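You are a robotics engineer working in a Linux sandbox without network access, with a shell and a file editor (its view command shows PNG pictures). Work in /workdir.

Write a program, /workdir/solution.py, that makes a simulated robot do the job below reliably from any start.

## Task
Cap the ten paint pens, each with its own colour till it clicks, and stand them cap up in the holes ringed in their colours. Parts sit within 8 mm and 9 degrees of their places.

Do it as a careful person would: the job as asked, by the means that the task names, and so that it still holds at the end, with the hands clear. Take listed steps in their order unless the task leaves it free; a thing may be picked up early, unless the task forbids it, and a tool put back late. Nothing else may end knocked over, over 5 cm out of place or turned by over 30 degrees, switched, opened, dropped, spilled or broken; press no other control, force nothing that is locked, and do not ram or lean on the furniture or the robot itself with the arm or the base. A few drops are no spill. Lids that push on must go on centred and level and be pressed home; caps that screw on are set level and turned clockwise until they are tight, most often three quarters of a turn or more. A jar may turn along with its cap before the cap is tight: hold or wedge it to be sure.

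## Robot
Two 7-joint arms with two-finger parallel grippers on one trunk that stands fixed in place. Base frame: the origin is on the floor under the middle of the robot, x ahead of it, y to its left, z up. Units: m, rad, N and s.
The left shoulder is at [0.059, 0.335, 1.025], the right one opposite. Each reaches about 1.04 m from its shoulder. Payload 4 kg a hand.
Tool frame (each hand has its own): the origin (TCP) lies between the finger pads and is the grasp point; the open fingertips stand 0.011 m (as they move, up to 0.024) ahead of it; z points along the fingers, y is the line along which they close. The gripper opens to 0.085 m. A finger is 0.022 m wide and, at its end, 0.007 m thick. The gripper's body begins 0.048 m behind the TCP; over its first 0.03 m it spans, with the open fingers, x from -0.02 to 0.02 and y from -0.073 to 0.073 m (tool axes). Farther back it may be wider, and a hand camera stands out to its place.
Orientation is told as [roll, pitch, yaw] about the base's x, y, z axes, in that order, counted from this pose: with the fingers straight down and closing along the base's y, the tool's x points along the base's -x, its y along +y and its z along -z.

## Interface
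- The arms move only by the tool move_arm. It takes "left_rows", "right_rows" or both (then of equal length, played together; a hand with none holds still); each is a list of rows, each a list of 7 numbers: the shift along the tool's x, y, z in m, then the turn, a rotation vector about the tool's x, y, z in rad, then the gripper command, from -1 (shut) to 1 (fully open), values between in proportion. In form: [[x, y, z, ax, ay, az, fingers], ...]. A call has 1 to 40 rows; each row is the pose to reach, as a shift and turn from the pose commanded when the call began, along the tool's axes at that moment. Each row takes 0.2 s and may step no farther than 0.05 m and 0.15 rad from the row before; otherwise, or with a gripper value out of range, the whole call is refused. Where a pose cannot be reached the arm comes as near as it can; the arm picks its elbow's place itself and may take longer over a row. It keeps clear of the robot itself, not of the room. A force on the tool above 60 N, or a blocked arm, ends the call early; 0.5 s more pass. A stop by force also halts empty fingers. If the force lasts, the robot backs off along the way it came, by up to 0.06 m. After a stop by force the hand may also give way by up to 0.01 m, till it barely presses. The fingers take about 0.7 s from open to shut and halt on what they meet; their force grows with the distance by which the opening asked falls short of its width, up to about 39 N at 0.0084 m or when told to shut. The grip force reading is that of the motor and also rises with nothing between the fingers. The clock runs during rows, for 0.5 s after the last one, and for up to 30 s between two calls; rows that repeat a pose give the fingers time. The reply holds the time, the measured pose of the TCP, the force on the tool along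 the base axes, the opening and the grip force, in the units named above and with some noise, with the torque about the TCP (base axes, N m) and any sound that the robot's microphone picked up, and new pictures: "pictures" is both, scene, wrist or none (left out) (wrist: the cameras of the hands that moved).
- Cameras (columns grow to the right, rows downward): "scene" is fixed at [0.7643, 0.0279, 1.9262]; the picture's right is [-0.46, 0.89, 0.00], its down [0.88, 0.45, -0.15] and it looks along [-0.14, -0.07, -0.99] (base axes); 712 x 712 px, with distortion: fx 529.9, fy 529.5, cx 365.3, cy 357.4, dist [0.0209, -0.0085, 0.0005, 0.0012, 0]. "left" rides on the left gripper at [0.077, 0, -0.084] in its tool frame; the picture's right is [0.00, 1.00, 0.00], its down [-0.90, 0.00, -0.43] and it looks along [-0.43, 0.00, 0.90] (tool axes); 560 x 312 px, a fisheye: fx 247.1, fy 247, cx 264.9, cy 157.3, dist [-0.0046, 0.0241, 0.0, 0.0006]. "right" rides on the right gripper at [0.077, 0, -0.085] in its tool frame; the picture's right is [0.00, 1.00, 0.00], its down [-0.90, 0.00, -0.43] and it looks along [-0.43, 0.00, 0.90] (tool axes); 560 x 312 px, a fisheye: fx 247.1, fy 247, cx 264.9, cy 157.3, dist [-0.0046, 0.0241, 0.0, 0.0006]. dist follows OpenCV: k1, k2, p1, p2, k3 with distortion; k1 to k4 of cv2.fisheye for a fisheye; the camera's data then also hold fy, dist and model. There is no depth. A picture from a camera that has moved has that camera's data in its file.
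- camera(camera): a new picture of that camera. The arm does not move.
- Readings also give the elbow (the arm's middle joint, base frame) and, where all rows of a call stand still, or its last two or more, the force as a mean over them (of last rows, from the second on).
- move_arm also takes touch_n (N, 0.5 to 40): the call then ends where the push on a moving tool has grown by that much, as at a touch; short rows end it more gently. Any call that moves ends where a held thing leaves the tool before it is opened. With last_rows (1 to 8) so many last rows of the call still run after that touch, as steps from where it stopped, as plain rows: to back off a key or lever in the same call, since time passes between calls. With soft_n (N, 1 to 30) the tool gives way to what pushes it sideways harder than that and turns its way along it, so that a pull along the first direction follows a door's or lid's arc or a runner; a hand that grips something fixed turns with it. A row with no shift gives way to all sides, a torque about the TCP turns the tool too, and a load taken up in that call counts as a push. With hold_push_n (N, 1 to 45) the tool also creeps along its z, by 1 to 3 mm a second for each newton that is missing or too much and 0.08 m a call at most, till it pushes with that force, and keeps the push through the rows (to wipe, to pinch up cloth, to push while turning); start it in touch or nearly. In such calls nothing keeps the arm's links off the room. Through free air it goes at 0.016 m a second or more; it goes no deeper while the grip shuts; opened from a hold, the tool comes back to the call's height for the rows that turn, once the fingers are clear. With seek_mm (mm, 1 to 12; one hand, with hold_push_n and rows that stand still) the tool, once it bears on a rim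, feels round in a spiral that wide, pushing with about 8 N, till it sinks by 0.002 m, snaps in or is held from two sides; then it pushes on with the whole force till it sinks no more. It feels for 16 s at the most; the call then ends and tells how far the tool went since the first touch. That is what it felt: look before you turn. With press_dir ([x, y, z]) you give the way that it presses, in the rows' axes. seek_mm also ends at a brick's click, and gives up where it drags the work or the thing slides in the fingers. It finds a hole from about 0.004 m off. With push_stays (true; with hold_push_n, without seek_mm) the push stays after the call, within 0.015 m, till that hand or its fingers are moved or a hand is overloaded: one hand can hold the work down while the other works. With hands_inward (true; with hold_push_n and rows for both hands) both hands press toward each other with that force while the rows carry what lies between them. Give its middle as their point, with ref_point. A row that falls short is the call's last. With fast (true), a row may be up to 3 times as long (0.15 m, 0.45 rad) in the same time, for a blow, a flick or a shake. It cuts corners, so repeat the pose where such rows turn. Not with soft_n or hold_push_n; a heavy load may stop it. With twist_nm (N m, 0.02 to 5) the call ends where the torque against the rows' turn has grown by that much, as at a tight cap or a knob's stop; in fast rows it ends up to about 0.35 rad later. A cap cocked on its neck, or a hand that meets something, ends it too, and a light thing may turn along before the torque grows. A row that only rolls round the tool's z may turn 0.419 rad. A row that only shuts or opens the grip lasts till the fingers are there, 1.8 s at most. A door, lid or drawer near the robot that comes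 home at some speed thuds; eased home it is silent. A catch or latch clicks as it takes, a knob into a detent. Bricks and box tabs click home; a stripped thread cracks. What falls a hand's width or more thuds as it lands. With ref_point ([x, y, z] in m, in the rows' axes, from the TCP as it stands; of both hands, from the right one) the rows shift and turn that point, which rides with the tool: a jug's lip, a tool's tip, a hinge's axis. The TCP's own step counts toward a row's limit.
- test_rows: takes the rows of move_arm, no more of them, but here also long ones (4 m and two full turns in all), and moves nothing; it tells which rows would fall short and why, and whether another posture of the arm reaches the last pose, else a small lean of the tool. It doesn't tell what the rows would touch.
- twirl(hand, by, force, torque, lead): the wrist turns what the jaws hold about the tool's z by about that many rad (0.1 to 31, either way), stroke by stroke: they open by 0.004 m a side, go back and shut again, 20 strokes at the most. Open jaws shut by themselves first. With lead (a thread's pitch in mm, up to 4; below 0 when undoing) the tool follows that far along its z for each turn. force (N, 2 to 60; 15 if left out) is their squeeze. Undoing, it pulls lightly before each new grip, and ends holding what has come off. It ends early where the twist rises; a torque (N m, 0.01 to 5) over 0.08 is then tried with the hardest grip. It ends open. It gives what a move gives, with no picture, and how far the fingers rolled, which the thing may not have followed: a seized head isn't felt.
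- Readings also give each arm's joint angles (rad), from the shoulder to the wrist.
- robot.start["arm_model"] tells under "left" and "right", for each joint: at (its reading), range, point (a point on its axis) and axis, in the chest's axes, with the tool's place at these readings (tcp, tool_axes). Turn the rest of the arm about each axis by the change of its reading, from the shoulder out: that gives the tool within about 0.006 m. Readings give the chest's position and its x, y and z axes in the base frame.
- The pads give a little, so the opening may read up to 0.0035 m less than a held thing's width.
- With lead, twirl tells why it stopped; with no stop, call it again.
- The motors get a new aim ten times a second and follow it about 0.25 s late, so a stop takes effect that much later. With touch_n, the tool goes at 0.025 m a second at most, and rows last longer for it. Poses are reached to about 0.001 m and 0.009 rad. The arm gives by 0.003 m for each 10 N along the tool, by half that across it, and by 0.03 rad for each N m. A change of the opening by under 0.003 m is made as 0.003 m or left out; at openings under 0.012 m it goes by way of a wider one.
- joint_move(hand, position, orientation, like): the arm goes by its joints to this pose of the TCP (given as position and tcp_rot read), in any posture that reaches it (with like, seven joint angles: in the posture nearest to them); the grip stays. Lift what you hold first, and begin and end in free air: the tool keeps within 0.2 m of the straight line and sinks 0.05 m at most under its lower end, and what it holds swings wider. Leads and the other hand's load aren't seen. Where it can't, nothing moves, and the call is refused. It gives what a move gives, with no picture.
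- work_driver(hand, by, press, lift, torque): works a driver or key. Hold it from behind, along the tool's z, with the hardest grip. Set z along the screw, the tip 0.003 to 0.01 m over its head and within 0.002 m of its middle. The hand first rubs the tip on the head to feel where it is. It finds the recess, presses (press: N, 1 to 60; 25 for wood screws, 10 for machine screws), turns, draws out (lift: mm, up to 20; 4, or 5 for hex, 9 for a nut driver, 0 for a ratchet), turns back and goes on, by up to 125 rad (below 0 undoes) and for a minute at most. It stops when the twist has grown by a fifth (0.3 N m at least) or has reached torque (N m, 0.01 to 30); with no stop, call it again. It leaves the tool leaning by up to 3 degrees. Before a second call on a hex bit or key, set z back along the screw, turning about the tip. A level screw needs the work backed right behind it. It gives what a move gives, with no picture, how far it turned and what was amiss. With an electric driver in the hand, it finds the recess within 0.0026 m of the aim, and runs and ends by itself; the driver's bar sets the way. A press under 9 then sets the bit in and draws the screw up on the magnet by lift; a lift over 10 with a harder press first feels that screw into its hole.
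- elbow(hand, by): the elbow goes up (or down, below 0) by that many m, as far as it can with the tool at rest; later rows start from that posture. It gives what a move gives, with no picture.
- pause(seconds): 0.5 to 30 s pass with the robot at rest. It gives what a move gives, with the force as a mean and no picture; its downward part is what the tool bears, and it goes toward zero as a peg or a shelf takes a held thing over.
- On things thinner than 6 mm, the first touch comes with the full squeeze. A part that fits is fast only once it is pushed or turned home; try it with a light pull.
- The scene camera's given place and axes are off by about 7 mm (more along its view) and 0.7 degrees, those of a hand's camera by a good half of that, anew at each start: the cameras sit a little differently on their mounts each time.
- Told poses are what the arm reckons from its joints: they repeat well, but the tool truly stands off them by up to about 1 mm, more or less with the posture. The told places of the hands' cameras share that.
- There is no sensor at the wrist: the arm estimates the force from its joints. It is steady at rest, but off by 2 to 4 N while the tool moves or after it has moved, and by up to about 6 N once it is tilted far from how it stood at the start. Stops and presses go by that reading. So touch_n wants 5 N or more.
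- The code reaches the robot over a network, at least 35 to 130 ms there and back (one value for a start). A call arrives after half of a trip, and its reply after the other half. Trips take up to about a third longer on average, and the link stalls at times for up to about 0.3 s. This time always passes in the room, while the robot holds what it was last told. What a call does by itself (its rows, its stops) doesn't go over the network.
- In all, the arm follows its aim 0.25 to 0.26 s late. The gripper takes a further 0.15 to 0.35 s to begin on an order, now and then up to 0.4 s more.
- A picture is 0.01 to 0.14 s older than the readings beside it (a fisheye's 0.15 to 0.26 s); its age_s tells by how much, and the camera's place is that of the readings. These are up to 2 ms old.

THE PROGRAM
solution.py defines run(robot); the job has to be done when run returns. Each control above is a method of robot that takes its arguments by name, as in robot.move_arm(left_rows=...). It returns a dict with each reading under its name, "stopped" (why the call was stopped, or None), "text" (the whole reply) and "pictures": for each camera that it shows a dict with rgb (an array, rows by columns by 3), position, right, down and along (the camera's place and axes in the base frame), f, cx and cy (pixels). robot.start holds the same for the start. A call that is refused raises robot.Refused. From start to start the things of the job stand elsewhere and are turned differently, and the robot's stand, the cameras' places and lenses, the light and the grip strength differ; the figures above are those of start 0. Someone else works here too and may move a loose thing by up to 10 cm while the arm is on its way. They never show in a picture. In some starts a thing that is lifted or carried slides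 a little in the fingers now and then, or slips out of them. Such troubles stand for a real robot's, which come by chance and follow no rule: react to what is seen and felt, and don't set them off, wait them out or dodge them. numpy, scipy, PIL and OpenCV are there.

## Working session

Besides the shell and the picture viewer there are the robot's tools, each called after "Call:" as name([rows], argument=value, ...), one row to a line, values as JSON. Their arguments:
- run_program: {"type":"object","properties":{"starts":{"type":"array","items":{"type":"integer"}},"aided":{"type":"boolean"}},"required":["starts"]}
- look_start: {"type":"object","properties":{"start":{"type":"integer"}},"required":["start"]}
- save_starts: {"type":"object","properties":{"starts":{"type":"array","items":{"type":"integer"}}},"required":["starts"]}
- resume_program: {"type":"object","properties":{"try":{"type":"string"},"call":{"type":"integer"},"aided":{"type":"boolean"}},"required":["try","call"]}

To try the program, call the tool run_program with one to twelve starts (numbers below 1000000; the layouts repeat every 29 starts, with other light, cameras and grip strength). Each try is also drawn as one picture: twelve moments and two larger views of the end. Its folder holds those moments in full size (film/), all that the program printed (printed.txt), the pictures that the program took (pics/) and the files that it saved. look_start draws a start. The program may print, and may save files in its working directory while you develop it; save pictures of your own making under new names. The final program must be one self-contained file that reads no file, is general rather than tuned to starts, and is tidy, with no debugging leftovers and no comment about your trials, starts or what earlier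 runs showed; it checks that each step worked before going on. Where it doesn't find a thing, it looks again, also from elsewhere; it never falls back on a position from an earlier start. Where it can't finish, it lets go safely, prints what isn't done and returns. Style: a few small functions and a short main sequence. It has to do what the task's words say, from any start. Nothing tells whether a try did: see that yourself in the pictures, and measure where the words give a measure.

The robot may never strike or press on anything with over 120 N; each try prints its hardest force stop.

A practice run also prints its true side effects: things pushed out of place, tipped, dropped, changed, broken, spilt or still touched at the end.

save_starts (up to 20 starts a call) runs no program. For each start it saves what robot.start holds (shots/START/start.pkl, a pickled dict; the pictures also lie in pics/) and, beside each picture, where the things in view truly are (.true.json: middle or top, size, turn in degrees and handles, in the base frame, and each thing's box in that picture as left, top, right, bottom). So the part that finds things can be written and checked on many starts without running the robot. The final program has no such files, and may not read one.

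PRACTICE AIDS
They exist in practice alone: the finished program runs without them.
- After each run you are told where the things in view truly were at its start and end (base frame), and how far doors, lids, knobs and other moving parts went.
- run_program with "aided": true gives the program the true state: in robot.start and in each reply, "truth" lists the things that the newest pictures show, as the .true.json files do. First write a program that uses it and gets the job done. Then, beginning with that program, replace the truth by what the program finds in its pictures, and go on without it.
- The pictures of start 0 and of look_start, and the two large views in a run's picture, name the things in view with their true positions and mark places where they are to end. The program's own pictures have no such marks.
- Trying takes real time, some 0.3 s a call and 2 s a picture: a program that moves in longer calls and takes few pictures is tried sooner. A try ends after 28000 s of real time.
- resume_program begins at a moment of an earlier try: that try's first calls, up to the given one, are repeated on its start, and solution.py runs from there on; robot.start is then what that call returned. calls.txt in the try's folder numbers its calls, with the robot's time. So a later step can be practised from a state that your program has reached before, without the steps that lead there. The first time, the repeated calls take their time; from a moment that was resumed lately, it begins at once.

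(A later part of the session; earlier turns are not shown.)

```bash
cd /workdir; cat src/a_geo.py src/b_see.py
```

```text
"""Caps ten paint pens and stands each in the hole ringed in its colour.

A pose is a 4x4 matrix in the base frame. A pen's x axis points to its nib, a cap's to its closed end.
"""
import contextlib
import copy
import itertools
from dataclasses import dataclass, replace

import cv2
import numpy as np
from numpy.linalg import inv, norm
from scipy.optimize import least_squares
from scipy.spatial.transform import Rotation

TABLE_Z, TRAY_FLOOR, RACK_HEIGHT, STAND_HEIGHT, HOLE_DEPTH = 0.760, 0.006, 0.021, 0.042, 0.032
PEN_R, PEN_HALF, CAP_R, CAP_HALF, CAP_SEAT = 0.0075, 0.064, 0.0085, 0.020, 0.0507
TRAY_HALF, STAND_HALF = np.array([0.090, 0.130]), np.array([0.128, 0.047])
PEGS = [(-0.064, 0.068), (0, 0.068), (0.064, 0.068), (-0.032, 0.1035), (0.032, 0.1035)]
UPPER_ARM, FOREARM, WRIST = 0.421, 0.314, 0.310
CAMERA = np.array([0.077, 0, -0.084])
SAFE_Z, REST_JOINTS = 1.05, (0, 0.6, 0, 0.8, 0, 1.7, 0)

PAINTS = {'red': (175, 38, 46), 'orange': (205, 75, 44), 'yellow': (200, 162, 24), 'green': (56, 132, 42),
          'teal': (32, 125, 100), 'blue': (40, 70, 142), 'purple': (66, 41, 86), 'pink': (190, 74, 95),
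          'brown': (76, 49, 41), 'black': (40, 40, 40)}
GROUNDS = {'cloth': (46, 48, 57), 'wood': (150, 122, 86), 'pale wood': (160, 140, 115), 'dark wood': (75, 55, 34),
           'mat': (100, 152, 112), 'white': (190, 185, 176)}
SHEENS = [('black', (32, 26, 19)), ('brown', (46, 28, 20)), ('brown', (88, 70, 67))]  # mirroring wood or a lamp
HOLES = {colour: np.array([0.046 * (i % 5) - (0.0805 if i < 5 else 0.1035), 0.023 if i < 5 else -0.023, 0])
         for i, colour in enumerate(PAINTS)}

rng = np.random.default_rng(0)


# ---------------------------------------------------------------- geometry

def place(shift=(0, 0, 0), turn=(0, 0, 0)):
    """Poses (one or many) from shifts and rotation vectors."""
    shift, turn = np.broadcast_arrays(np.asarray(shift, float), np.asarray(turn, float))
    pose = np.tile(np.eye(4), shift.shape[:-1] + (1, 1))
    pose[..., :3, :3], pose[..., :3, 3] = Rotation.from_rotvec(turn.copy()).as_matrix(), shift
    return pose


def shift(x=0.0, y=0.0, z=0.0):
    return place(np.stack(np.broadcast_arrays(x, y, z), -1))


def turn(axis, degrees):
    return place(turn=np.radians(degrees)[..., None] * np.eye(3)['xyz'.index(axis)])


def steps(pose):
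    """The shift and rotation vector of poses, side by side."""
    return np.concatenate([pose[..., :3, 3], Rotation.from_matrix(pose[..., :3, :3]).as_rotvec()], -1)


def offset(pose, others, metres, radians):
    """How far other poses lie from a pose, in units of the given shift and turn."""
    return norm(steps(inv(pose) @ others) / np.repeat((metres, radians), 3), axis=-1)


def apply(pose, points):
    return points @ np.swapaxes(pose[..., :3, :3], -1, -2) + pose[..., None, :3, 3]


def unit(v):
    return v / (norm(v, axis=-1, keepdims=True) + 1e-12)


def corners(low, high):
    return np.array(list(itertools.product(*zip(low, high))))


def rod(*rings):
    """Points round a body on the x axis, given as (x, radius) pairs."""
    angle = np.linspace(0, 2 * np.pi, 24, endpoint=False)
    return np.vstack([np.c_[np.full(24, x), r * np.cos(angle), r * np.sin(angle)] for x, r in rings])


def beads(start, end, radius):
    """A row of balls (x, y, z, radius) from start to end."""
    count = int(norm(np.subtract(end, start)) / max(0.6 * radius, 0.003)) + 2
    return np.c_[np.linspace(start, end, count), np.full(count, radius)]


def border(half, z, radius):
    x, y = half - radius
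    loop = [(x, y, z), (x, -y, z), (-x, -y, z), (-x, y, z), (x, y, z)]
    return np.vstack([beads(a, b, radius) for a, b in zip(loop, loop[1:])])


@dataclass(eq=False)
class Thing:
    kind: str
    colour: str = ''
    pose: np.ndarray = None
    misses: tuple = ()

    def __str__(self):
        return ' '.join(filter(None, ('the', self.colour, self.kind)))

    def parts(self, label_up=False):
        """Convex pieces of the thing: the colours that each shows, and points that span it."""
        paint, white = (self.colour,), ('white',)
        barrel, cap = rod((-PEN_HALF, PEN_R), (0.032, PEN_R)), rod((-CAP_HALF, CAP_R), (CAP_HALF, CAP_R))
        ends = [rod((-PEN_HALF, PEN_R), (-0.053, PEN_R)), rod((0.019, PEN_R), (0.032, PEN_R))]
        body = [*((paint, band) for band in (ends if label_up else [barrel])), (paint + white, barrel)]
        if self.kind == 'cap':
            return [(paint, cap)]
        if self.kind == 'pen':
            neck, nib = rod((0.032, 0.0066), (0.044, 0.0066), (0.055, 0.003)), rod((0.055, 0.0025), (PEN_HALF, 0.001))
            return [*body, (white, neck), (paint, nib)]
        if self.kind == 'capped pen':
            return [*body, (paint, cap + (CAP_SEAT, 0, 0))]
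        if self.kind == 'tray':
            return [(('wood', 'pale wood', 'dark wood'), corners((*-TRAY_HALF, 0), (*TRAY_HALF, 0.0095)))]
        return [((colour,), rod((0, 0.0183))[:, ::-1] + at) for colour, at in HOLES.items()]

    def pieces(self):
        """Convex pieces that cover the thing where it is."""
        if self.kind == 'stand':
            return [apply(self.pose, corners((*-STAND_HALF, -STAND_HEIGHT), (*STAND_HALF, 0)))]
        return [apply(self.pose, points) for _, points in self.parts()]

    def balls(self):
        """Balls that fill the thing where it is."""
        if self.kind == 'cap':
            balls = beads((-0.0135, 0, 0), (0.0135, 0, 0), CAP_R)
        elif self.kind == 'tray':
            outward = np.sign(self.pose[1, 3])
            pegs = [beads((x, y * outward, 0.008), (x, y * outward, 0.0175), 0.0045) for x, y in PEGS]
            racks = [beads((x, -0.12 * outward, 0.016), (x, 0.038 * outward, 0.016), 0.003) for x in (-0.051, 0.019)]
            balls = np.vstack([border(TRAY_HALF, 0.008, 0.002), *pegs, *racks])
        elif self.kind == 'stand':
            balls = np.vstack([border(STAND_HALF + 0.002, -0.007, 0.009), border(STAND_HALF + 0.002, -0.024, 0.009),
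                               border(STAND_HALF, -0.021, 0.021), border(STAND_HALF - 0.015, -0.021, 0.021)])
        else:
            balls = beads((-0.058, 0, 0), (0.054 if self.kind == 'pen' else 0.065, 0, 0), PEN_R)
        return np.c_[apply(self.pose, balls[:, :3]), balls[:, 3]]


# ---------------------------------------------------------------- seeing

def cloth_tint(tone):
    """How the tint of each pixel differs from the table cloth's, and whether it is about as dark."""
    tint = cv2.blur(tone, (5, 5)) - np.log(np.add(GROUNDS['cloth'], 12, dtype=np.float32))
    shade = tint.mean(-1, keepdims=True)
    return tint - shade, np.abs(shade[..., 0]) < 0.55


def white_balance(rgb):
    """Gains that give the table cloth its usual tint."""
    tint, dark = cloth_tint(np.log(rgb.astype(np.float32) + 12))
    cast = np.zeros(3)
    for reach in (0.10, 0.065, 0.04, 0.04):
        near = tint[dark & (norm(tint - cast, axis=-1) < reach)]
        cast = near.mean(0) if len(near) else cast
    return np.exp(-1.25 * cast).astype(np.float32)


def even_light(tone):
    """Takes out the slow drift of tint across a picture, as the cloth shows it."""
    tint, dark = cloth_tint(tone)
    cast = 0
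    for reach in (0.07, 0.04):
        cloth = (dark & (norm(tint - cast, axis=-1) < reach)).astype(np.float32)
        cast = cv2.blur(tint * cloth[..., None], (71, 71)) / (cv2.blur(cloth, (71, 71))[..., None] + 0.02)
    return tone - cast


def colour_shares(tone):
    """For each known colour, how likely each pixel is to show it, allowing for shade, gloss and grain."""
    odds = dict.fromkeys([*PAINTS, *GROUNDS], 0)
    for name, rgb in [*PAINTS.items(), *GROUNDS.items(), *SHEENS]:
        gloss = 8 if name in PAINTS else 0
        mean = np.add(rgb, 12.0 + gloss)
        shade, shine = 0.33 * np.array(rgb) / mean, (3 + 1.5 * gloss) / mean
        spread = np.outer(shade, shade) + np.outer(shine, shine) + np.diag((1.5 / mean) ** 2 + 0.028 ** 2)
        whiten = np.linalg.cholesky(inv(spread)).astype(np.float32)
        miss = (((tone - np.log(mean).astype(np.float32)) @ whiten) ** 2).sum(-1)
        odds[name] += np.linalg.det(whiten) * (1 if name in PAINTS else 2) * (1 + miss / 8) ** -5.5
    total = sum(odds.values()) + 0.15
    shares = {name: (value / total).astype(np.float32) for name, value in odds.items()}
    sides = shares['cloth'], 1 - shares['cloth'] - shares['black'] - shares['brown']
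    for name in ('black', 'brown'):  # the blurred edge between cloth and anything brighter looks like these
        shares[name] *= 1 - np.minimum(*(cv2.dilate(side, np.ones((5, 5))) for side in sides))
    return shares


def outline(points, eye, spacing):
    """Evenly spaced points on a convex piece's outline as seen from eye, with their outward normals."""
    middle = points.mean(0)
    ahead = unit(middle - eye)
    across = np.linalg.svd(ahead[None])[2][1:]
    flat = (points - eye) @ across.T / ((points - eye) @ ahead)[:, None] * norm(middle - eye)
    hull = cv2.convexHull(flat.astype(np.float32) * 1000, returnPoints=False)[:, 0]
    hull = np.r_[hull, hull[0]]
    way = np.r_[0, np.cumsum(norm(np.diff(flat[hull], axis=0), axis=1))]
    stops = np.linspace(0, way[-1], int(np.clip(way[-1] / spacing, 10, 90)), endpoint=False)
    edge = np.column_stack([np.interp(stops, way, axis) for axis in points[hull].T])
    normal = unit(np.cross(np.roll(edge, -1, 0) - np.roll(edge, 1, 0), edge - eye))
    return edge, normal * np.sign((normal * (edge - middle)).sum())


class View:
    """One picture from a hand's fisheye camera. depth tells how far one can see at each pixel, given the blockers."""

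    def __init__(self, picture, hand, blockers=()):
        self.picture, self.hand = picture, hand
        self.told = place(picture['position'])
        self.told[:3, :3] = np.column_stack([picture[axis] for axis in ('right', 'down', 'along')])
        self.rgb = cv2.GaussianBlur(picture['rgb'].astype(np.float32), (0, 0), 0.6) * hand.gain
        self.shares = colour_shares(even_light(np.log(self.rgb + 12)))
        rows, columns = np.indices(self.rgb.shape[:2])
        self.depth = np.float32(9) * (np.hypot(columns - picture['cx'], rows - picture['cy']) < 1.1 * picture['f'])
        for points in blockers:
            covered = self.cover([points])
            self.depth[covered] = self.depth[covered].clip(max=self.distance(points.mean(0)) - 0.015)

    @property
    def pose(self):
        return self.told @ self.hand.mount

    def pixels(self, points, pose=None):
        pic = self.picture
        local = apply(inv(self.pose if pose is None else pose), points)
        off_axis = norm(local[..., :2], axis=-1) + 1e-9
        angle = np.arctan2(off_axis, local[..., 2])
        bent = angle * np.polyval([*pic['dist'][::-1], 1], angle ** 2)
        return local[..., :2] * (bent / off_axis)[..., None] * (pic['f'], pic['fy']) + (pic['cx'], pic['cy'])

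    def distance(self, points):
        return norm(points - self.pose[:3, 3], axis=-1)

    def sample(self, image, points, method=cv2.INTER_LINEAR):
        return cv2.remap(image, self.pixels(points).astype(np.float32), None, method)

    def shows(self, points):
        return self.sample(self.depth, points, cv2.INTER_NEAREST) > self.distance(points)

    def share(self, looks):
        """How likely each pixel is to show one of these colours, with thin glints filled in."""
        return cv2.morphologyEx(sum(self.shares[name] for name in looks), cv2.MORPH_CLOSE, np.ones((7, 7)))

    def cover(self, pieces, margin=0):
        """The pixels that convex pieces cover."""
        covered = np.zeros(self.depth.shape, np.uint8)
        for points in pieces:
            if apply(inv(self.pose), points)[:, 2].min() > 0.005:
                edge = self.pixels(outline(points, self.pose[:3, 3], 0.002)[0])
                cv2.fillPoly(covered, [np.round(edge).astype(np.int32)], 1)
        return cv2.dilate(covered, None, iterations=margin) > 0

    def without(self, pieces, margin=0):
        """The same view with the pixels left out that convex pieces cover."""
        view = copy.copy(self)
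        view.depth = self.depth * ~self.cover(pieces, margin)
        return view


def maximise(merit, spread, rounds=10, count=100):
    """Cross-entropy search round zero; returns the best trial."""
    best, mean, scatter = np.zeros(len(spread)), np.zeros(len(spread)), np.eye(len(spread))
    for _ in range(rounds):
        trials = np.vstack([best, mean, rng.multivariate_normal(mean, scatter, count)])
        elite = trials[np.argsort(-merit(trials * spread))[:count // 7]]
        scatter = 0.2 * scatter + 0.4 * np.cov(elite.T) + 0.3 * (elite - mean).T @ (elite - mean) / len(elite)
        best, mean = elite[0], elite.mean(0)
    return best * spread


def grounds_round(looks):
    """The colours that surround a thing of these colours where it lies on the table."""
    return [name for name in GROUNDS if name not in (*looks, 'white')]


def marks_of(parts, pose, view, lying):
    """For each part in sight: layers to read, probes across its outline, their weight and whether it is all paint."""
    eye = (inv(pose) @ view.pose[:, 3])[:3]
    for looks, points in parts:
        edge, normal = outline(points, eye, 0.003)
        pixel = normal * norm(edge - eye, axis=1, keepdims=True) / view.picture['f']
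        probes = edge + np.array([-3.0, -1.0, 1.0, 3.0, 6.0])[:, None, None] * pixel
        seen = view.shows(apply(pose, probes[:4])).all(0)
        if seen.any():
            clutter = (1 - view.share(grounds_round(looks))) * (view.depth > 1) if lying else 0 * view.depth
            layers = np.dstack([np.where(view.depth > 0, view.share(looks), np.nan), clutter, np.sqrt(view.rgb)])
            yield view, layers, probes[:, seen], max(norm(eye), 0.2) ** -4, 'white' not in looks


def fit(parts, guess, views, spread, stiffness=0.005, lying=False):
    """Moves a thing from its guessed pose till its outlines meet the colour edges in the views.

    spread gives the expected error along and about the thing's axes. Returns the pose and the match, 0 to 1;
    a thing that is lying matches less amid clutter, and any thing less where little of it shows.
    """
    marks = [mark for view in views for mark in marks_of(parts, guess, view, lying)]
    if not marks:
        return guess, 0.0
    weights, painted = np.repeat([mark[3:] for mark in marks], [mark[2].shape[1] for mark in marks], 0).T
    weights = weights / max(weights.sum(), 20 * weights.max())

    def read(moves):
        poses = guess @ place(moves[:, :3], moves[:, 3:])
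        found = [view.sample(layers, apply(poses, probes.reshape(-1, 3))).reshape(len(poses), 5, -1, 5)
                 for view, layers, probes, *_ in marks]
        deep, inner, outer, far, beyond = np.concatenate(found, 2).swapaxes(0, 1)
        wide, fine = np.nan_to_num((deep - far)[..., 0]), np.nan_to_num((inner - outer)[..., 0])
        sharp = np.tanh(norm((inner - outer)[..., 2:], axis=-1) / 5)
        return 0.6 * wide + 0.4 * fine + sharp * wide.clip(0), wide * (1 - 0.7 * beyond[..., 1])

    spread = np.asarray(spread, float) + 1e-9
    move = maximise(lambda m: read(m)[0] @ weights - stiffness * ((m / spread) ** 2).sum(1), spread)
    shown = read(move[None])[1][0] * weights
    whole, paint = shown.sum(), shown @ painted * weights.sum() / (weights @ painted + 1e-9)
    return guess @ place(move[:3], move[3:]), np.sqrt(max(whole, 0) * max(paint, 0))


def from_above(views, looks, xs, ys, height):
    """A map of how much a level plane shows these colours; the nearest views count most."""
    grid = np.stack(np.meshgrid(xs, ys, [height], indexing='ij'), -1)[:, :, 0]
    weights = [view.shows(grid) / view.distance(grid) ** 4 for view in views]
    return sum(w * view.sample(view.share(looks), grid) for view, w in zip(views, weights)) / (sum(weights) + 1)


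def front_edge(views):
    """The x at which the table cloth begins."""
    xs = np.arange(0.34, 0.72, 0.003)
    cloth = from_above(views, ('cloth',), xs, np.arange(-0.55, 0.55, 0.005), TABLE_Z).mean(1)
    return xs[8 + np.convolve(cloth, np.repeat((1, -1), 8), 'valid').argmax()]


def scan(parts, views, height, low, high, yaws, count=3, cell=0.003):
    """The likeliest level poses of a thing at this height, with its middle between low and high."""
    shapes = [(looks, *outline(points, np.array([0, 0, 10.0]), 0.009)) for looks, points in parts]
    pad = int(max(norm(edge, axis=1).max() for _, edge, _ in shapes) / cell) + 5
    xs, ys = (np.arange(a - pad * cell, b + pad * cell, cell) for a, b in zip(low, high))
    maps = {looks: [from_above(views, names, xs, ys, height) for names in (looks, grounds_round(looks))]
            for looks, _ in parts}
    rows, columns = len(xs) - 2 * pad, len(ys) - 2 * pad
    scores = np.zeros((len(yaws), rows, columns), np.float32)
    for (score, yaw), (looks, edge, normal) in itertools.product(zip(scores, yaws), shapes):
        for shown, outward in zip(maps[looks], (-0.004, 0.007)):
            for i, j, _ in np.round(apply(turn('z', yaw), edge + outward * normal) / cell).astype(int) + pad:
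                score += shown[i:i + rows, j:j + columns]
    poses = []
    for _ in range(count):
        k, i, j = np.unravel_index(scores.argmax(), scores.shape)
        poses.append(shift(xs[i + pad], ys[j + pad], height) @ turn('z', yaws[k]))
        scores[:, max(i - 8, 0):i + 9, max(j - 8, 0):j + 9] = -np.inf
    return poses
```

```bash
cd /workdir; cat src/c_hand.py src/e_plan.py
```

```text
# ---------------------------------------------------------------- the arms

class Setback(Exception):
    """A step did not work out; what is known of the things is up to date, so it can be tried anew."""


class Hindrance(Setback):
    """A setback that trying anew will not mend: the loads have to be laid down, and other pens go first."""


def fingertip(width):
    return 0.0245 - 0.0135 * (width / 0.085) ** 2


def hand_boxes(width, inner=None):
    """Boxes (low, high) that make up the +y half of a hand; inner takes in what the pads sweep as they shut."""
    gap, tip = width / 2, fingertip(width)
    return np.array([[(-0.011, inner or gap, tip - 0.010), (0.011, gap + 0.007, tip)],
                     [(-0.011, inner or gap, tip - 0.042), (0.011, gap + 0.013, tip - 0.007)],
                     [(-0.018, gap, -0.048), (0.018, gap + 0.034, tip - 0.042)],
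                     [(-0.020, -0.020, -0.100), (0.020, max(0.065, gap + 0.03), -0.045)],
                     [(-0.056, -0.020, -0.140), (0.040, 0.040, -0.080)],
                     [(0.040, -0.017, -0.125), (0.099, 0.018, -0.080)],
                     [(-0.080, -0.020, -0.330), (0.046, 0.046, -0.140)]])


def clearance(poses, boxes, balls):
    """For each tool pose, the least gap between the boxes, mirrored in y, and balls given as x, y, z, radius."""
    local = apply(inv(poses), balls[:, :3]).astype(np.float32)
    x, y, z = local[..., 0], np.abs(local[..., 1]), local[..., 2]
    least = np.full(len(poses), 1.0)
    for low, high in boxes.astype(np.float32):
        dx, dy, dz = (np.maximum(a - v, v - b) for a, b, v in zip(low, high, (x, y, z)))
        outside = np.sqrt(dx.clip(0) ** 2 + dy.clip(0) ** 2 + dz.clip(0) ** 2)
        gaps = outside + np.maximum(np.maximum(dx, dy), dz).clip(max=0)
        least = np.minimum(least, (gaps - balls[:, 3]).min(1, initial=1.0))
    return least


def box_corners(boxes):
    return [corners(*box) * (1, side, 1) for box in boxes for side in (1, -1)]


def over(value, limit, scale):
    return (np.maximum(value - limit, 0) / scale) ** 2


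def aim(target, distance, heading=0, tilt=0, twist=0):
    """A tool pose that points at target, tilted from straight down toward heading, the camera on the far side."""
    pointing = place(target) @ turn('z', heading) @ turn('y', -tilt) @ turn('x', 180)
    return pointing @ turn('z', twist) @ shift(z=-distance)


class Hand:
    """One arm with its gripper and camera.

    hold is its load's pose in the tool frame; shunned are poses that led to a setback.
    """

    def __init__(self, name, start):
        self.name, self.side = name, 1 if name == 'left' else -1
        self.shoulder = start['chest position'] + np.array(start['arm_model'][name]['point'][1]) @ start['chest axes']
        self.gain = white_balance(start['pictures'][name]['rgb'])
        self.mount, self.opening, self.load, self.hold, self.shunned = np.eye(4), 0.03, None, None, []
        self.read(start)

    def read(self, reply):
        position, angles, self.width, self.joints, self.elbow = (
            reply[f'{self.name}_{key}'] for key in ('position', 'tcp_rot', 'grip_width', 'joint angles', 'elbow'))
        self.pose = place(position, Rotation.from_euler('xyz', angles).as_rotvec()) @ turn('y', 180)
        if self.load:
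            self.load.pose = self.pose @ self.hold

    def take(self, thing, pose):
        """Notes that the fingers hold a thing in about this pose."""
        self.load, self.hold = thing, centred(inv(self.pose) @ pose)
        thing.pose = self.pose @ self.hold

    def station(self):
        """Where along its load the fingers hold it."""
        return (inv(self.hold) @ shift(z=TIP - 0.009))[0, 3]

    def posture(self, poses):
        """With the elbow up: the stretch from shoulder to wrist, the wrist's bend, its downward share and its roll."""
        x, z = poses[..., :3, 0], poses[..., :3, 2]
        wrist = poses[..., :3, 3] - WRIST * z - self.shoulder
        stretch, outward = norm(wrist, axis=-1), unit(wrist * (1, 1, 0))
        at_wrist = np.arccos(((stretch ** 2 + FOREARM ** 2 - UPPER_ARM ** 2) / (2 * stretch * FOREARM)).clip(-1, 1))
        slope = np.arcsin(wrist[..., 2] / stretch) - at_wrist
        ahead = (z * outward).sum(-1)
        bend = np.arccos((ahead * np.cos(slope) + z[..., 2] * np.sin(slope)).clip(-1, 1))
        droop = ahead * np.sin(slope) - z[..., 2] * np.cos(slope)
        level = outward - (ahead / (1.001 - z[..., 2]))[..., None] * (z - (0, 0, 1))
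        roll = np.arctan2((np.cross(level, x) * z).sum(-1), (level * x).sum(-1)) - 0.8 * np.cross(outward, z)[..., 2]
        return stretch, bend, droop, (roll * self.side + np.pi) % (2 * np.pi) - np.pi

    def strain(self, poses):
        """0 for easy poses, about 2 at the edge of the arm's range and far more beyond it."""
        stretch, bend, droop, roll = self.posture(poses)
        return (over(stretch, 0.66, 0.05) + over(stretch, 0.72, 0.003) + over(-stretch, -0.38, 0.05)
                + over(bend, 1.5, 0.3) + over(bend, 1.85, 0.03) + over(-droop, -0.4, 0.2)
                + over(np.abs(roll), 1.2, 1.2) + over(np.abs(roll), 2.6, 0.08)
                + sum(3 * np.exp(-offset(pose, poses, 0.15, 0.4) ** 2) for pose in self.shunned))

    def elbow_sags(self):
        sideways = unit(np.cross(self.pose[:3, 3] - WRIST * self.pose[:3, 2] - self.shoulder, (0, 0, 1)))
        return abs((self.elbow - self.shoulder) @ sideways) > 0.1

    def raised(self, pose, height):
        """The pose lifted to a height, and drawn in where it would then be out of reach."""
        if height <= pose[2, 3]:
            return pose
        pose = shift(z=height - pose[2, 3]) @ pose
        wrist = pose[:3, 3] - WRIST * pose[:3, 2] - self.shoulder
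        excess = norm(wrist[:2]) - np.sqrt(max(0.71 ** 2 - wrist[2] ** 2, 0))
        return place(-max(excess, 0) * unit(wrist * (1, 1, 0))) @ pose

    def legs(self, goals):
        """For each goal in turn, the poses a row apart that lead there, rolling the way the last joint can."""
        legs, last_joint = [], self.joints[6]
        for start, goal in zip([self.pose, *goals], goals):
            change = inv(start) @ goal
            swing = unit(np.cross((0, 0, 1), change[:3, 2])) * np.arccos(change[2, 2].clip(-1, 1))
            twist = steps(place(turn=-swing) @ change)[5]
            if abs(twist) + norm(swing) > 0.3:
                wanted = (self.posture(goal)[3] - last_joint) * self.side
                twist += 2 * np.pi * np.round((wanted - twist) / (2 * np.pi))
            last_joint += twist * self.side
            count = int(max(norm(change[:3, 3]) / 0.048, np.hypot(norm(swing), twist) / 0.145)) + 1
            part = np.arange(1, count + 1)[:, None] / count
            legs.append(start @ place(part * change[:3, 3], part * swing) @ place(turn=part * (0, 0, twist)))
        return legs

    def boxes(self):
        return hand_boxes(max(self.width, self.opening))

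    def pieces(self):
        return [apply(self.pose, points) for points in box_corners(hand_boxes(self.width))]

    def balls(self, pose=np.eye(4), loaded=False):
        """Balls along the edges of the hand, and through its load if asked, were the hand at this pose."""
        edges = [np.linspace(points[k], points[k + 1], 5) for points in box_corners(self.boxes()) for k in (0, 2, 4, 6)]
        balls = np.c_[apply(pose, np.vstack(edges)), np.full(5 * len(edges), 0.001)]
        return np.vstack([balls, replace(self.load, pose=pose @ self.hold).balls()]) if loaded and self.load else balls


def in_step(routes):
    """The poses of each hand, row by row, such that all hands begin each leg of their routes together."""
    legs = {hand: hand.legs(goals) for hand, goals in routes.items()}
    counts = np.max([[len(leg) for leg in way] for way in legs.values()], 0)
    return {hand: np.concatenate([leg[np.arange(count).clip(max=len(leg) - 1)] for leg, count in zip(way, counts)])
            for hand, way in legs.items()}


def as_rows(hand, moves):
    """The argument that has a hand make these shifts and turns."""
    return {hand.name + '_rows': np.c_[moves, np.full(len(moves), hand.opening / 0.0425 - 1)].tolist()}


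def unwrapped(moves):
    """The same moves, with rotation vectors that go on past half a turn instead of flipping."""
    moves = moves.copy()
    for last, vector in zip(moves[:, 3:], moves[1:, 3:]):
        vector[:] = min(vector, vector - 2 * np.pi * unit(vector), key=lambda option: norm(option - last))
    return moves


def crowding(routes):
    """0 where the hands and their loads keep well clear of each other along their routes."""
    paths = in_step(routes)
    return sum(over(-clearance(inv(paths[a]) @ paths[b], b.boxes(), a.balls(loaded=True)), -0.03, 0.01).sum()
               for a, b in itertools.permutations(paths))


class Rig:
    """Both arms; every move keeps the hands' readings up to date."""

    def __init__(self, robot):
        self.robot = robot
        self.hands = [Hand(name, robot.start) for name in ('left', 'right')]

    def other(self, hand):
        return self.hands[hand is self.hands[0]]

    def holder(self, thing):
        return next((hand for hand in self.hands if hand.load is thing), None)

    def call(self, control, **arguments):
        try:
            reply = control(**arguments)
        except self.robot.Refused as refusal:
            raise Setback(f'a move was refused: {refusal}') from None
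        for hand in self.hands:
            hand.read(reply)
        for hand in self.hands:
            if hand.load and hand.width < 0.009:
                lost, hand.load = hand.load, None
                lost.pose = None
                raise Setback(f'{lost} slipped from the {hand.name} hand')
        return reply

    def move(self, routes, settle=0, **options):
        """Moves each given hand through its list of poses, then rests for settle rows."""
        paths = in_step(routes)
        length, origins = max(map(len, paths.values())) + settle, {hand: hand.pose for hand in routes}
        for first in range(0, length, 40):
            for hand, path in paths.items():
                poses = path[np.arange(first, min(first + 40, length)).clip(max=len(path) - 1)]
                options.update(as_rows(hand, steps(inv(origins[hand]) @ poses)))
                origins[hand] = poses[-1]
            reply = self.call(self.robot.move_arm, **options)
            if reply['stopped']:
                break
        return reply

    def go(self, routes, settle=2):
        """A move through free air, which has to arrive."""
        stopped = self.move(routes, settle)['stopped']
        for hand, route in routes.items():
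            if stopped or offset(hand.pose, route[-1], 0.006, 0.05) > 1:
                hand.shunned.append(route[-1])
                raise Setback(f'the {hand.name} hand did not get to its goal ({stopped or "out of reach"})')

    def falling_short(self, routes):
        """The hands that could not follow their routes."""
        rows = {}
        for hand, path in in_step(routes).items():
            rows.update(as_rows(hand, unwrapped(steps(inv(hand.pose) @ path))[::-len(path) // 40][::-1]))
        try:
            verdict = self.robot.test_rows(**rows)['text']
        except self.robot.Refused:  # too long a way to be tested
            return []
        return [hand for hand in routes if f'{hand.name} hand would fall short' in verdict]

    def lift_elbows(self):
        for hand in self.hands:
            if hand.elbow_sags():
                self.call(self.robot.elbow, hand=hand.name, by=0.3)

    def unwind(self):
        """Takes the arms by their joints into the posture of rest, where the robot finds a way; the tools stay."""
        for hand in self.hands:
            with contextlib.suppress(self.robot.Refused):
                hand.read(self.robot.joint_move(hand=hand.name, position=hand.pose[:3, 3].tolist(),
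                                                orientation=[0, 0, np.pi], like=list(REST_JOINTS)))

    def fingers(self, hand, opening):
        hand.opening = opening
        self.move({hand: [hand.pose]})

    def pieces(self):
        return [piece for hand in self.hands for piece in hand.pieces()]

    def look(self, *hands):
        return [View(self.robot.camera(camera=hand.name)['pictures'][hand.name], hand, self.pieces()) for hand in hands]


# ---------------------------------------------------------------- planning

HOVER, APART, TIP = 0.07, 0.075, fingertip(0.016)


def hold_at(station, deep, lean):
    """A rod's pose in the tool frame: gripped at station along it, the fingertips deep past its axis.

    At lean 0 its x axis points to the camera's side, at 90 into the hand.
    """
    return shift(z=TIP - deep) @ turn('y', lean) @ shift(x=-station)


def holds_across(*stations):
    return [hold_at(station, 0.009, lean) for station in stations for lean in (0, 180)]


def lean_of(hold):
    return np.degrees(np.arctan2(-hold[2, 0], hold[0, 0]))


def centred(hold):
    """The nearest pose that shut fingers allow."""
    return shift(x=hold[0, 3], z=hold[2, 3]) @ (turn('y', lean_of(hold)) if abs(hold[1, 0]) < 0.7 else turn('z', 90))


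def combinations(*options):
    """For each list of options, its value in every combination of them all."""
    return np.array(list(itertools.product(*options))).T


def cheapest(plans):
    return min(plans, key=lambda plan: plan[0])


def tightness(gap):
    return over(-gap, -0.004, 0.0025) + over(-gap, 0, 0.001)


def plan_grip(hand, pose, radius, hold, spread, flip, balls, floor):
    """Varies a hold (station, deep, lean, roll) on a rod at pose for the most room round the fingers.

    Returns the cost, the tool pose and the opening.
    """
    boxes = hand_boxes(2 * radius + 0.0035, radius)
    tips = np.vstack(box_corners(boxes[:4]))

    def tools(changes):
        station, deep, lean, roll = (hold + changes).T
        return pose @ turn('x', roll) @ inv(hold_at(station, deep, lean)) @ turn('z', flip)

    def cost(changes):
        poses, aside, deeper = tools(changes), np.abs(changes[:, 0]), changes[:, 1]
        return (tightness(clearance(poses, boxes, balls)) + tightness(apply(poses, tips)[..., 2].min(1) - floor + 0.002)
                + over(-deeper, 0, 0.004) + over(-hold[1] - deeper, 0.002, 0.001) + over(deeper, 0, 0.003)
                + over(aside, 0, 0.014) + over(aside, 1.8 * spread[0], 0.002)
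                + over(np.arccos(-poses[:, 2, 2].clip(-1, 1)), 0, 0.8)
                + hand.strain(poses @ shift(z=-HOVER)) + over(hand.posture(poses)[0], 0.715, 0.003)
                + 0.1 * norm(steps(inv(hand.pose) @ poses)[:, 3:], axis=1))

    best = maximise(lambda changes: -cost(changes), np.array(spread), 9, 140)[None]
    spare = clearance(tools(best), boxes, balls)[0] - 0.003
    return cost(best)[0], tools(best)[0], 2 * radius + 0.0035 + np.clip(spare, 0, 0.006)


def plan_pick(hand, thing, table, station):
    """The best grip on an upright or lying rod; a cap with no room at its sides is taken by its two ends."""
    middle, (x, y, z) = thing.pose[:3, 3], thing.pose[:3, 0]
    balls = table.balls(but=[thing])
    distance = norm(balls[:, :3] - middle, axis=1)
    balls = balls[(distance < 0.075) | ((distance < 0.25) & (balls[:, 2] + balls[:, 3] > TABLE_Z + 0.035))]
    if thing.kind == 'cap' and middle[0] > table.strip()[1][0]:  # it may have rolled up against the clutter there
        ledge = np.array([thing.balls()[:, 0].max() + CAP_R + 0.009, middle[1], TABLE_Z + 0.009])
        balls = np.vstack([balls, beads(ledge - (0, 0.06, 0), ledge + (0, 0.06, 0), 0.009)])
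    room = balls, table.floor(middle)
    if abs(z) > 0.7:
        pose, spread = place(middle) @ turn('y', -90), (0.003, 0.002, 15, 35)
        return cheapest(plan_grip(hand, pose, CAP_R, (0.008, 0.008, 90, roll), spread, 0, *room)
                        for roll in (0, 90, 180, 270))
    pose = place(middle) @ turn('z', np.degrees(np.arctan2(y, x))) @ turn('y', -np.degrees(np.arcsin(z)))
    hold = station, 0.006 if thing.kind == 'cap' else 0.009, 0, 180
    best = cheapest(plan_grip(hand, pose, CAP_R, hold, (0.01, 0.003, 15, 12), flip, *room) for flip in (0, 180))
    if thing.kind == 'cap' and best[0] > 1:
        pose, hold, spread = pose @ turn('z', 90), (0, 0.008, 0, 180), (0.004, 0.003, 15, 0)
        cost, *endwise = cheapest(plan_grip(hand, pose, CAP_HALF + 0.001, hold, spread, flip, *room)
                                  for flip in (0, 180))
        best = cheapest([best, (cost + 0.3, *endwise)])
    return best


def beside(holder_pose, pose):
    """A place for the second hand from which it can come straight in to pose."""
    return place(APART * (holder_pose[:3, 2] - pose[:3, 2])) @ pose


def lead_in(hand, grip, pen=np.eye(4)):
    """Where a hand begins its straight way to a grip: a cap comes along the pen, empty fingers from behind."""
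    return place(0.045 * pen[:3, 0]) @ grip if hand.load else grip @ shift(z=-0.04)


def hidden(points):
    """How far points in a hand's tool frame lie behind its fingers or outside its camera's picture."""
    x, y, z = np.moveaxis(points - CAMERA, -1, 0)
    up, side = x / z.clip(0.01), np.abs(y) / z.clip(0.01)
    return (over(-up, 0.55 + 0.3 * side.clip(max=0.7), 0.2) + over(up, 0.12, 0.1) + over(side, 1.3, 0.2)).mean(-1)


def plan_show(holder, second, grip):
    """Where the second hand waits beside its grip so that each camera sees the other's load, all in the pen's frame."""
    first = inv(holder.hold)
    along, ahead, away = combinations(np.linspace(-0.12, 0.06, 10), (0, 0.035, 0.07), (0, 0.025, 0.05))
    poses = place(away[:, None] * first[:3, 2]) @ beside(first, grip) @ shift(x=along, z=ahead)
    cost = (hidden(apply(inv(poses), np.linspace((-0.05, 0, 0), (0.07, 0, 0), 5)))
            + np.abs(along) + 3 * ahead + 5 * away
            + over(-clearance(poses, second.boxes(), holder.balls(first, loaded=True)), -0.035, 0.01))
    if second.load:
        cost += 2 * hidden(apply(inv(first) @ poses @ second.hold, rod((-CAP_HALF, 0), (CAP_HALF, 0))))
    return cost.min(), poses[cost.argmin()]


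def plan_meeting(holder, second, holds, centre):
    """Places holder's pen in the air for the second hand to have it in one of holds.

    Returns the cost, the pen's pose, and in its frame the second hand's waiting pose, roll about the pen and hold.
    """
    options = list(itertools.product(range(0, 360, 30), holds))
    grips = np.array([turn('x', roll) @ inv(hold) for roll, hold in options])
    first = inv(holder.hold)
    gaps = clearance(grips, second.boxes(), holder.balls(first))
    between = np.degrees(np.arccos((grips[:, :3, 1] @ first[:3, 1]).clip(-1, 1)))
    awkward = tightness(gaps - 0.003) + ((between - 90) / 40) ** 2
    heading, rise, spin = combinations(range(0, 360, 20), range(-45, 61, 15), range(0, 360, 20))
    pens = place(centre) @ turn('z', heading) @ turn('y', -rise) @ turn('x', spin) @ shift(x=-0.02)

    def cost(hand, poses):
        lowest = apply(poses, np.vstack(box_corners(hand_boxes(0.03)[4:])))[..., 2].min(-1)
        return (hand.strain(poses) + over(poses[:, 2, 2], -0.6, 0.4) + over(hand.side * poses[:, 1, 2], -0.4, 0.3)
                + over(-lowest, -0.96, 0.02) + bool(hand.load) * over(centre[0] - poses[:, 0, 3], 0.04, 0.05))

    own = cost(holder, pens @ first) + (rise / 90) ** 2
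    pens, own = pens[np.argsort(own)[:250]], np.sort(own)[:250]
    plans = []
    for k in np.argsort(awkward)[:24]:
        unseen, show = plan_show(holder, second, grips[k])
        start = lead_in(second, grips[k])
        waiting = np.max([cost(second, pens @ pose) for pose in (show, beside(first, start), start)], 0)
        total = own + awkward[k] + unseen + waiting + cost(second, pens @ grips[k])
        plans.append((total.min(), pens[total.argmin()], show, *options[k]))
    return cheapest(plans)


def plan_standing(hand, hold, table, colour):
    """The cost and tool pose of the easiest way to stand a pen that is held so."""
    yaw, short = combinations(range(0, 360, 10), (0, 0.007, 0.014))
    poses = table.seat(colour) @ turn('x', yaw) @ shift(x=short) @ inv(hold)
    balls = np.vstack([table.stand.balls()] + [table.pens[other].balls() for other in table.stood])
    cost = (hand.strain(poses) + hand.strain(shift(z=0.145 - short) @ poses) + 60 * short
            + tightness(clearance(poses, hand_boxes(0.026), balls) - 0.002)
            + over(np.arccos(-poses[:, 2, 2].clip(-1, 1)), 0, 0.9) + over(poses[:, 2, 2], -0.5, 0.05))
    return cost.min(), poses[cost.argmin()]


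def plan_watch(watcher, hole, worker, pose):
    """A pose from which to see a pen go into its hole, clear of the hand at pose that brings it."""
    heading, tilt = combinations(range(20, 130, 10), (45, 55))
    poses = aim(hole + (0, 0, 0.04), 0.21, -watcher.side * heading, tilt)
    gaps = clearance(poses, hand_boxes(0.03), np.vstack([worker.balls(shift(z=z) @ pose) for z in (0, 0.07, 0.145)]))
    sideways = np.abs(unit(poses[:, :2, 2]) @ pose[:2, 1])
    return poses[np.argmin(watcher.strain(poses) + over(-gaps, -0.07, 0.02) + over(-sideways, -1, 0.5))]


def inward(hand, pose, table):
    """The pose, moved away from the table's edge if the hand would carry its load near it."""
    return shift(x=max(table.edge + 0.15 - (pose @ hand.hold)[0, 3], 0)) @ pose if hand.load else pose


def plan_lift(hand, goal, table):
    """A route to goal that is just high enough to pass over what stands on the table."""
    standing = np.array([table.pens[colour].pose[:2, 3] for colour in table.stood]).reshape(-1, 2)
    for height in (0, 0.88, 0.94, 1.0, SAFE_Z):
        start, end = hand.raised(hand.pose, height), hand.raised(goal, height)
        route = [start, inward(hand, start, table) if norm(start[:2, 3] - end[:2, 3]) > 0.1 else start, end]
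        points = apply(np.vstack([start[None], *hand.legs(route)[1:]]), hand.balls(loaded=True)[:, :3]).reshape(-1, 3)
        near = (norm(points[:, None, :2] - standing, axis=2) < 0.06).any(1)
        if (points[:, 2] > TABLE_Z + np.where(near, 0.175, 0.055)).all():
            break
    return [*route, goal]


def plan_routes(goals, table):
    """Routes for both hands that keep them off the table's things and off each other, the best first."""
    plans = [{hand: plan_lift(hand, goal, table) for hand, goal in goals.items()}]
    for apart in (0.06, 0.12, 0.2):
        plans.append({})
        for hand, goal in goals.items():
            start, end = (hand.raised(pose, SAFE_Z) for pose in (hand.pose, goal))
            plans[-1][hand] = [start, *(shift(y=apart * hand.side) @ pose for pose in (start, end)), end, goal]
    costs = [2 * k + crowding(routes) for k, routes in enumerate(plans)]
    return [plans[k] for k in np.argsort(costs) if costs[k] < min(costs) + 7]


def plan_laying(hand, table):
    """The tool pose that sets the hand's load down on a free patch of cloth, as flat as the hand can tilt it."""
    low, high = table.strip(-0.08)
    x, y = combinations(np.linspace(low[0], high[0], 8), np.linspace(low[1], high[1], 50))
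    spots, balls = np.c_[x, y, np.full(len(x), TABLE_Z)], table.balls(but=[hand.load])
    tilt = min(range(-30, 46), key=lambda tilt: abs((turn('y', tilt) @ hand.hold)[2, 0]) + 0.001 * abs(tilt))
    poses = aim(spots, 0, -20 * hand.side, tilt) @ place(-hand.hold[:3, 3])
    lowest = apply(poses @ hand.hold, np.vstack([points for _, points in hand.load.parts()]))[..., 2].min(1)
    poses = shift(z=TABLE_Z + 0.001 - lowest) @ poses
    tall = balls[:, 2] > TABLE_Z + 0.06
    room = (norm(spots[:, None, :2] - balls[:, :2], axis=2) - 0.06 * tall).min(1, initial=1)
    cost = (over(-room, -0.05 if hand.load.kind == 'cap' else -0.09, 0.005)
            + over(-clearance(poses, hand.boxes(), balls), -0.015, 0.003) + hand.strain(poses @ shift(z=-HOVER))
            + over(table.edge - x, -0.15, 0.05) + 5 * norm(spots - hand.pose[:3, 3], axis=1)
            + [100 * (table.floor(spot) > TABLE_Z) for spot in spots])
    return poses[cost.argmin()]
```

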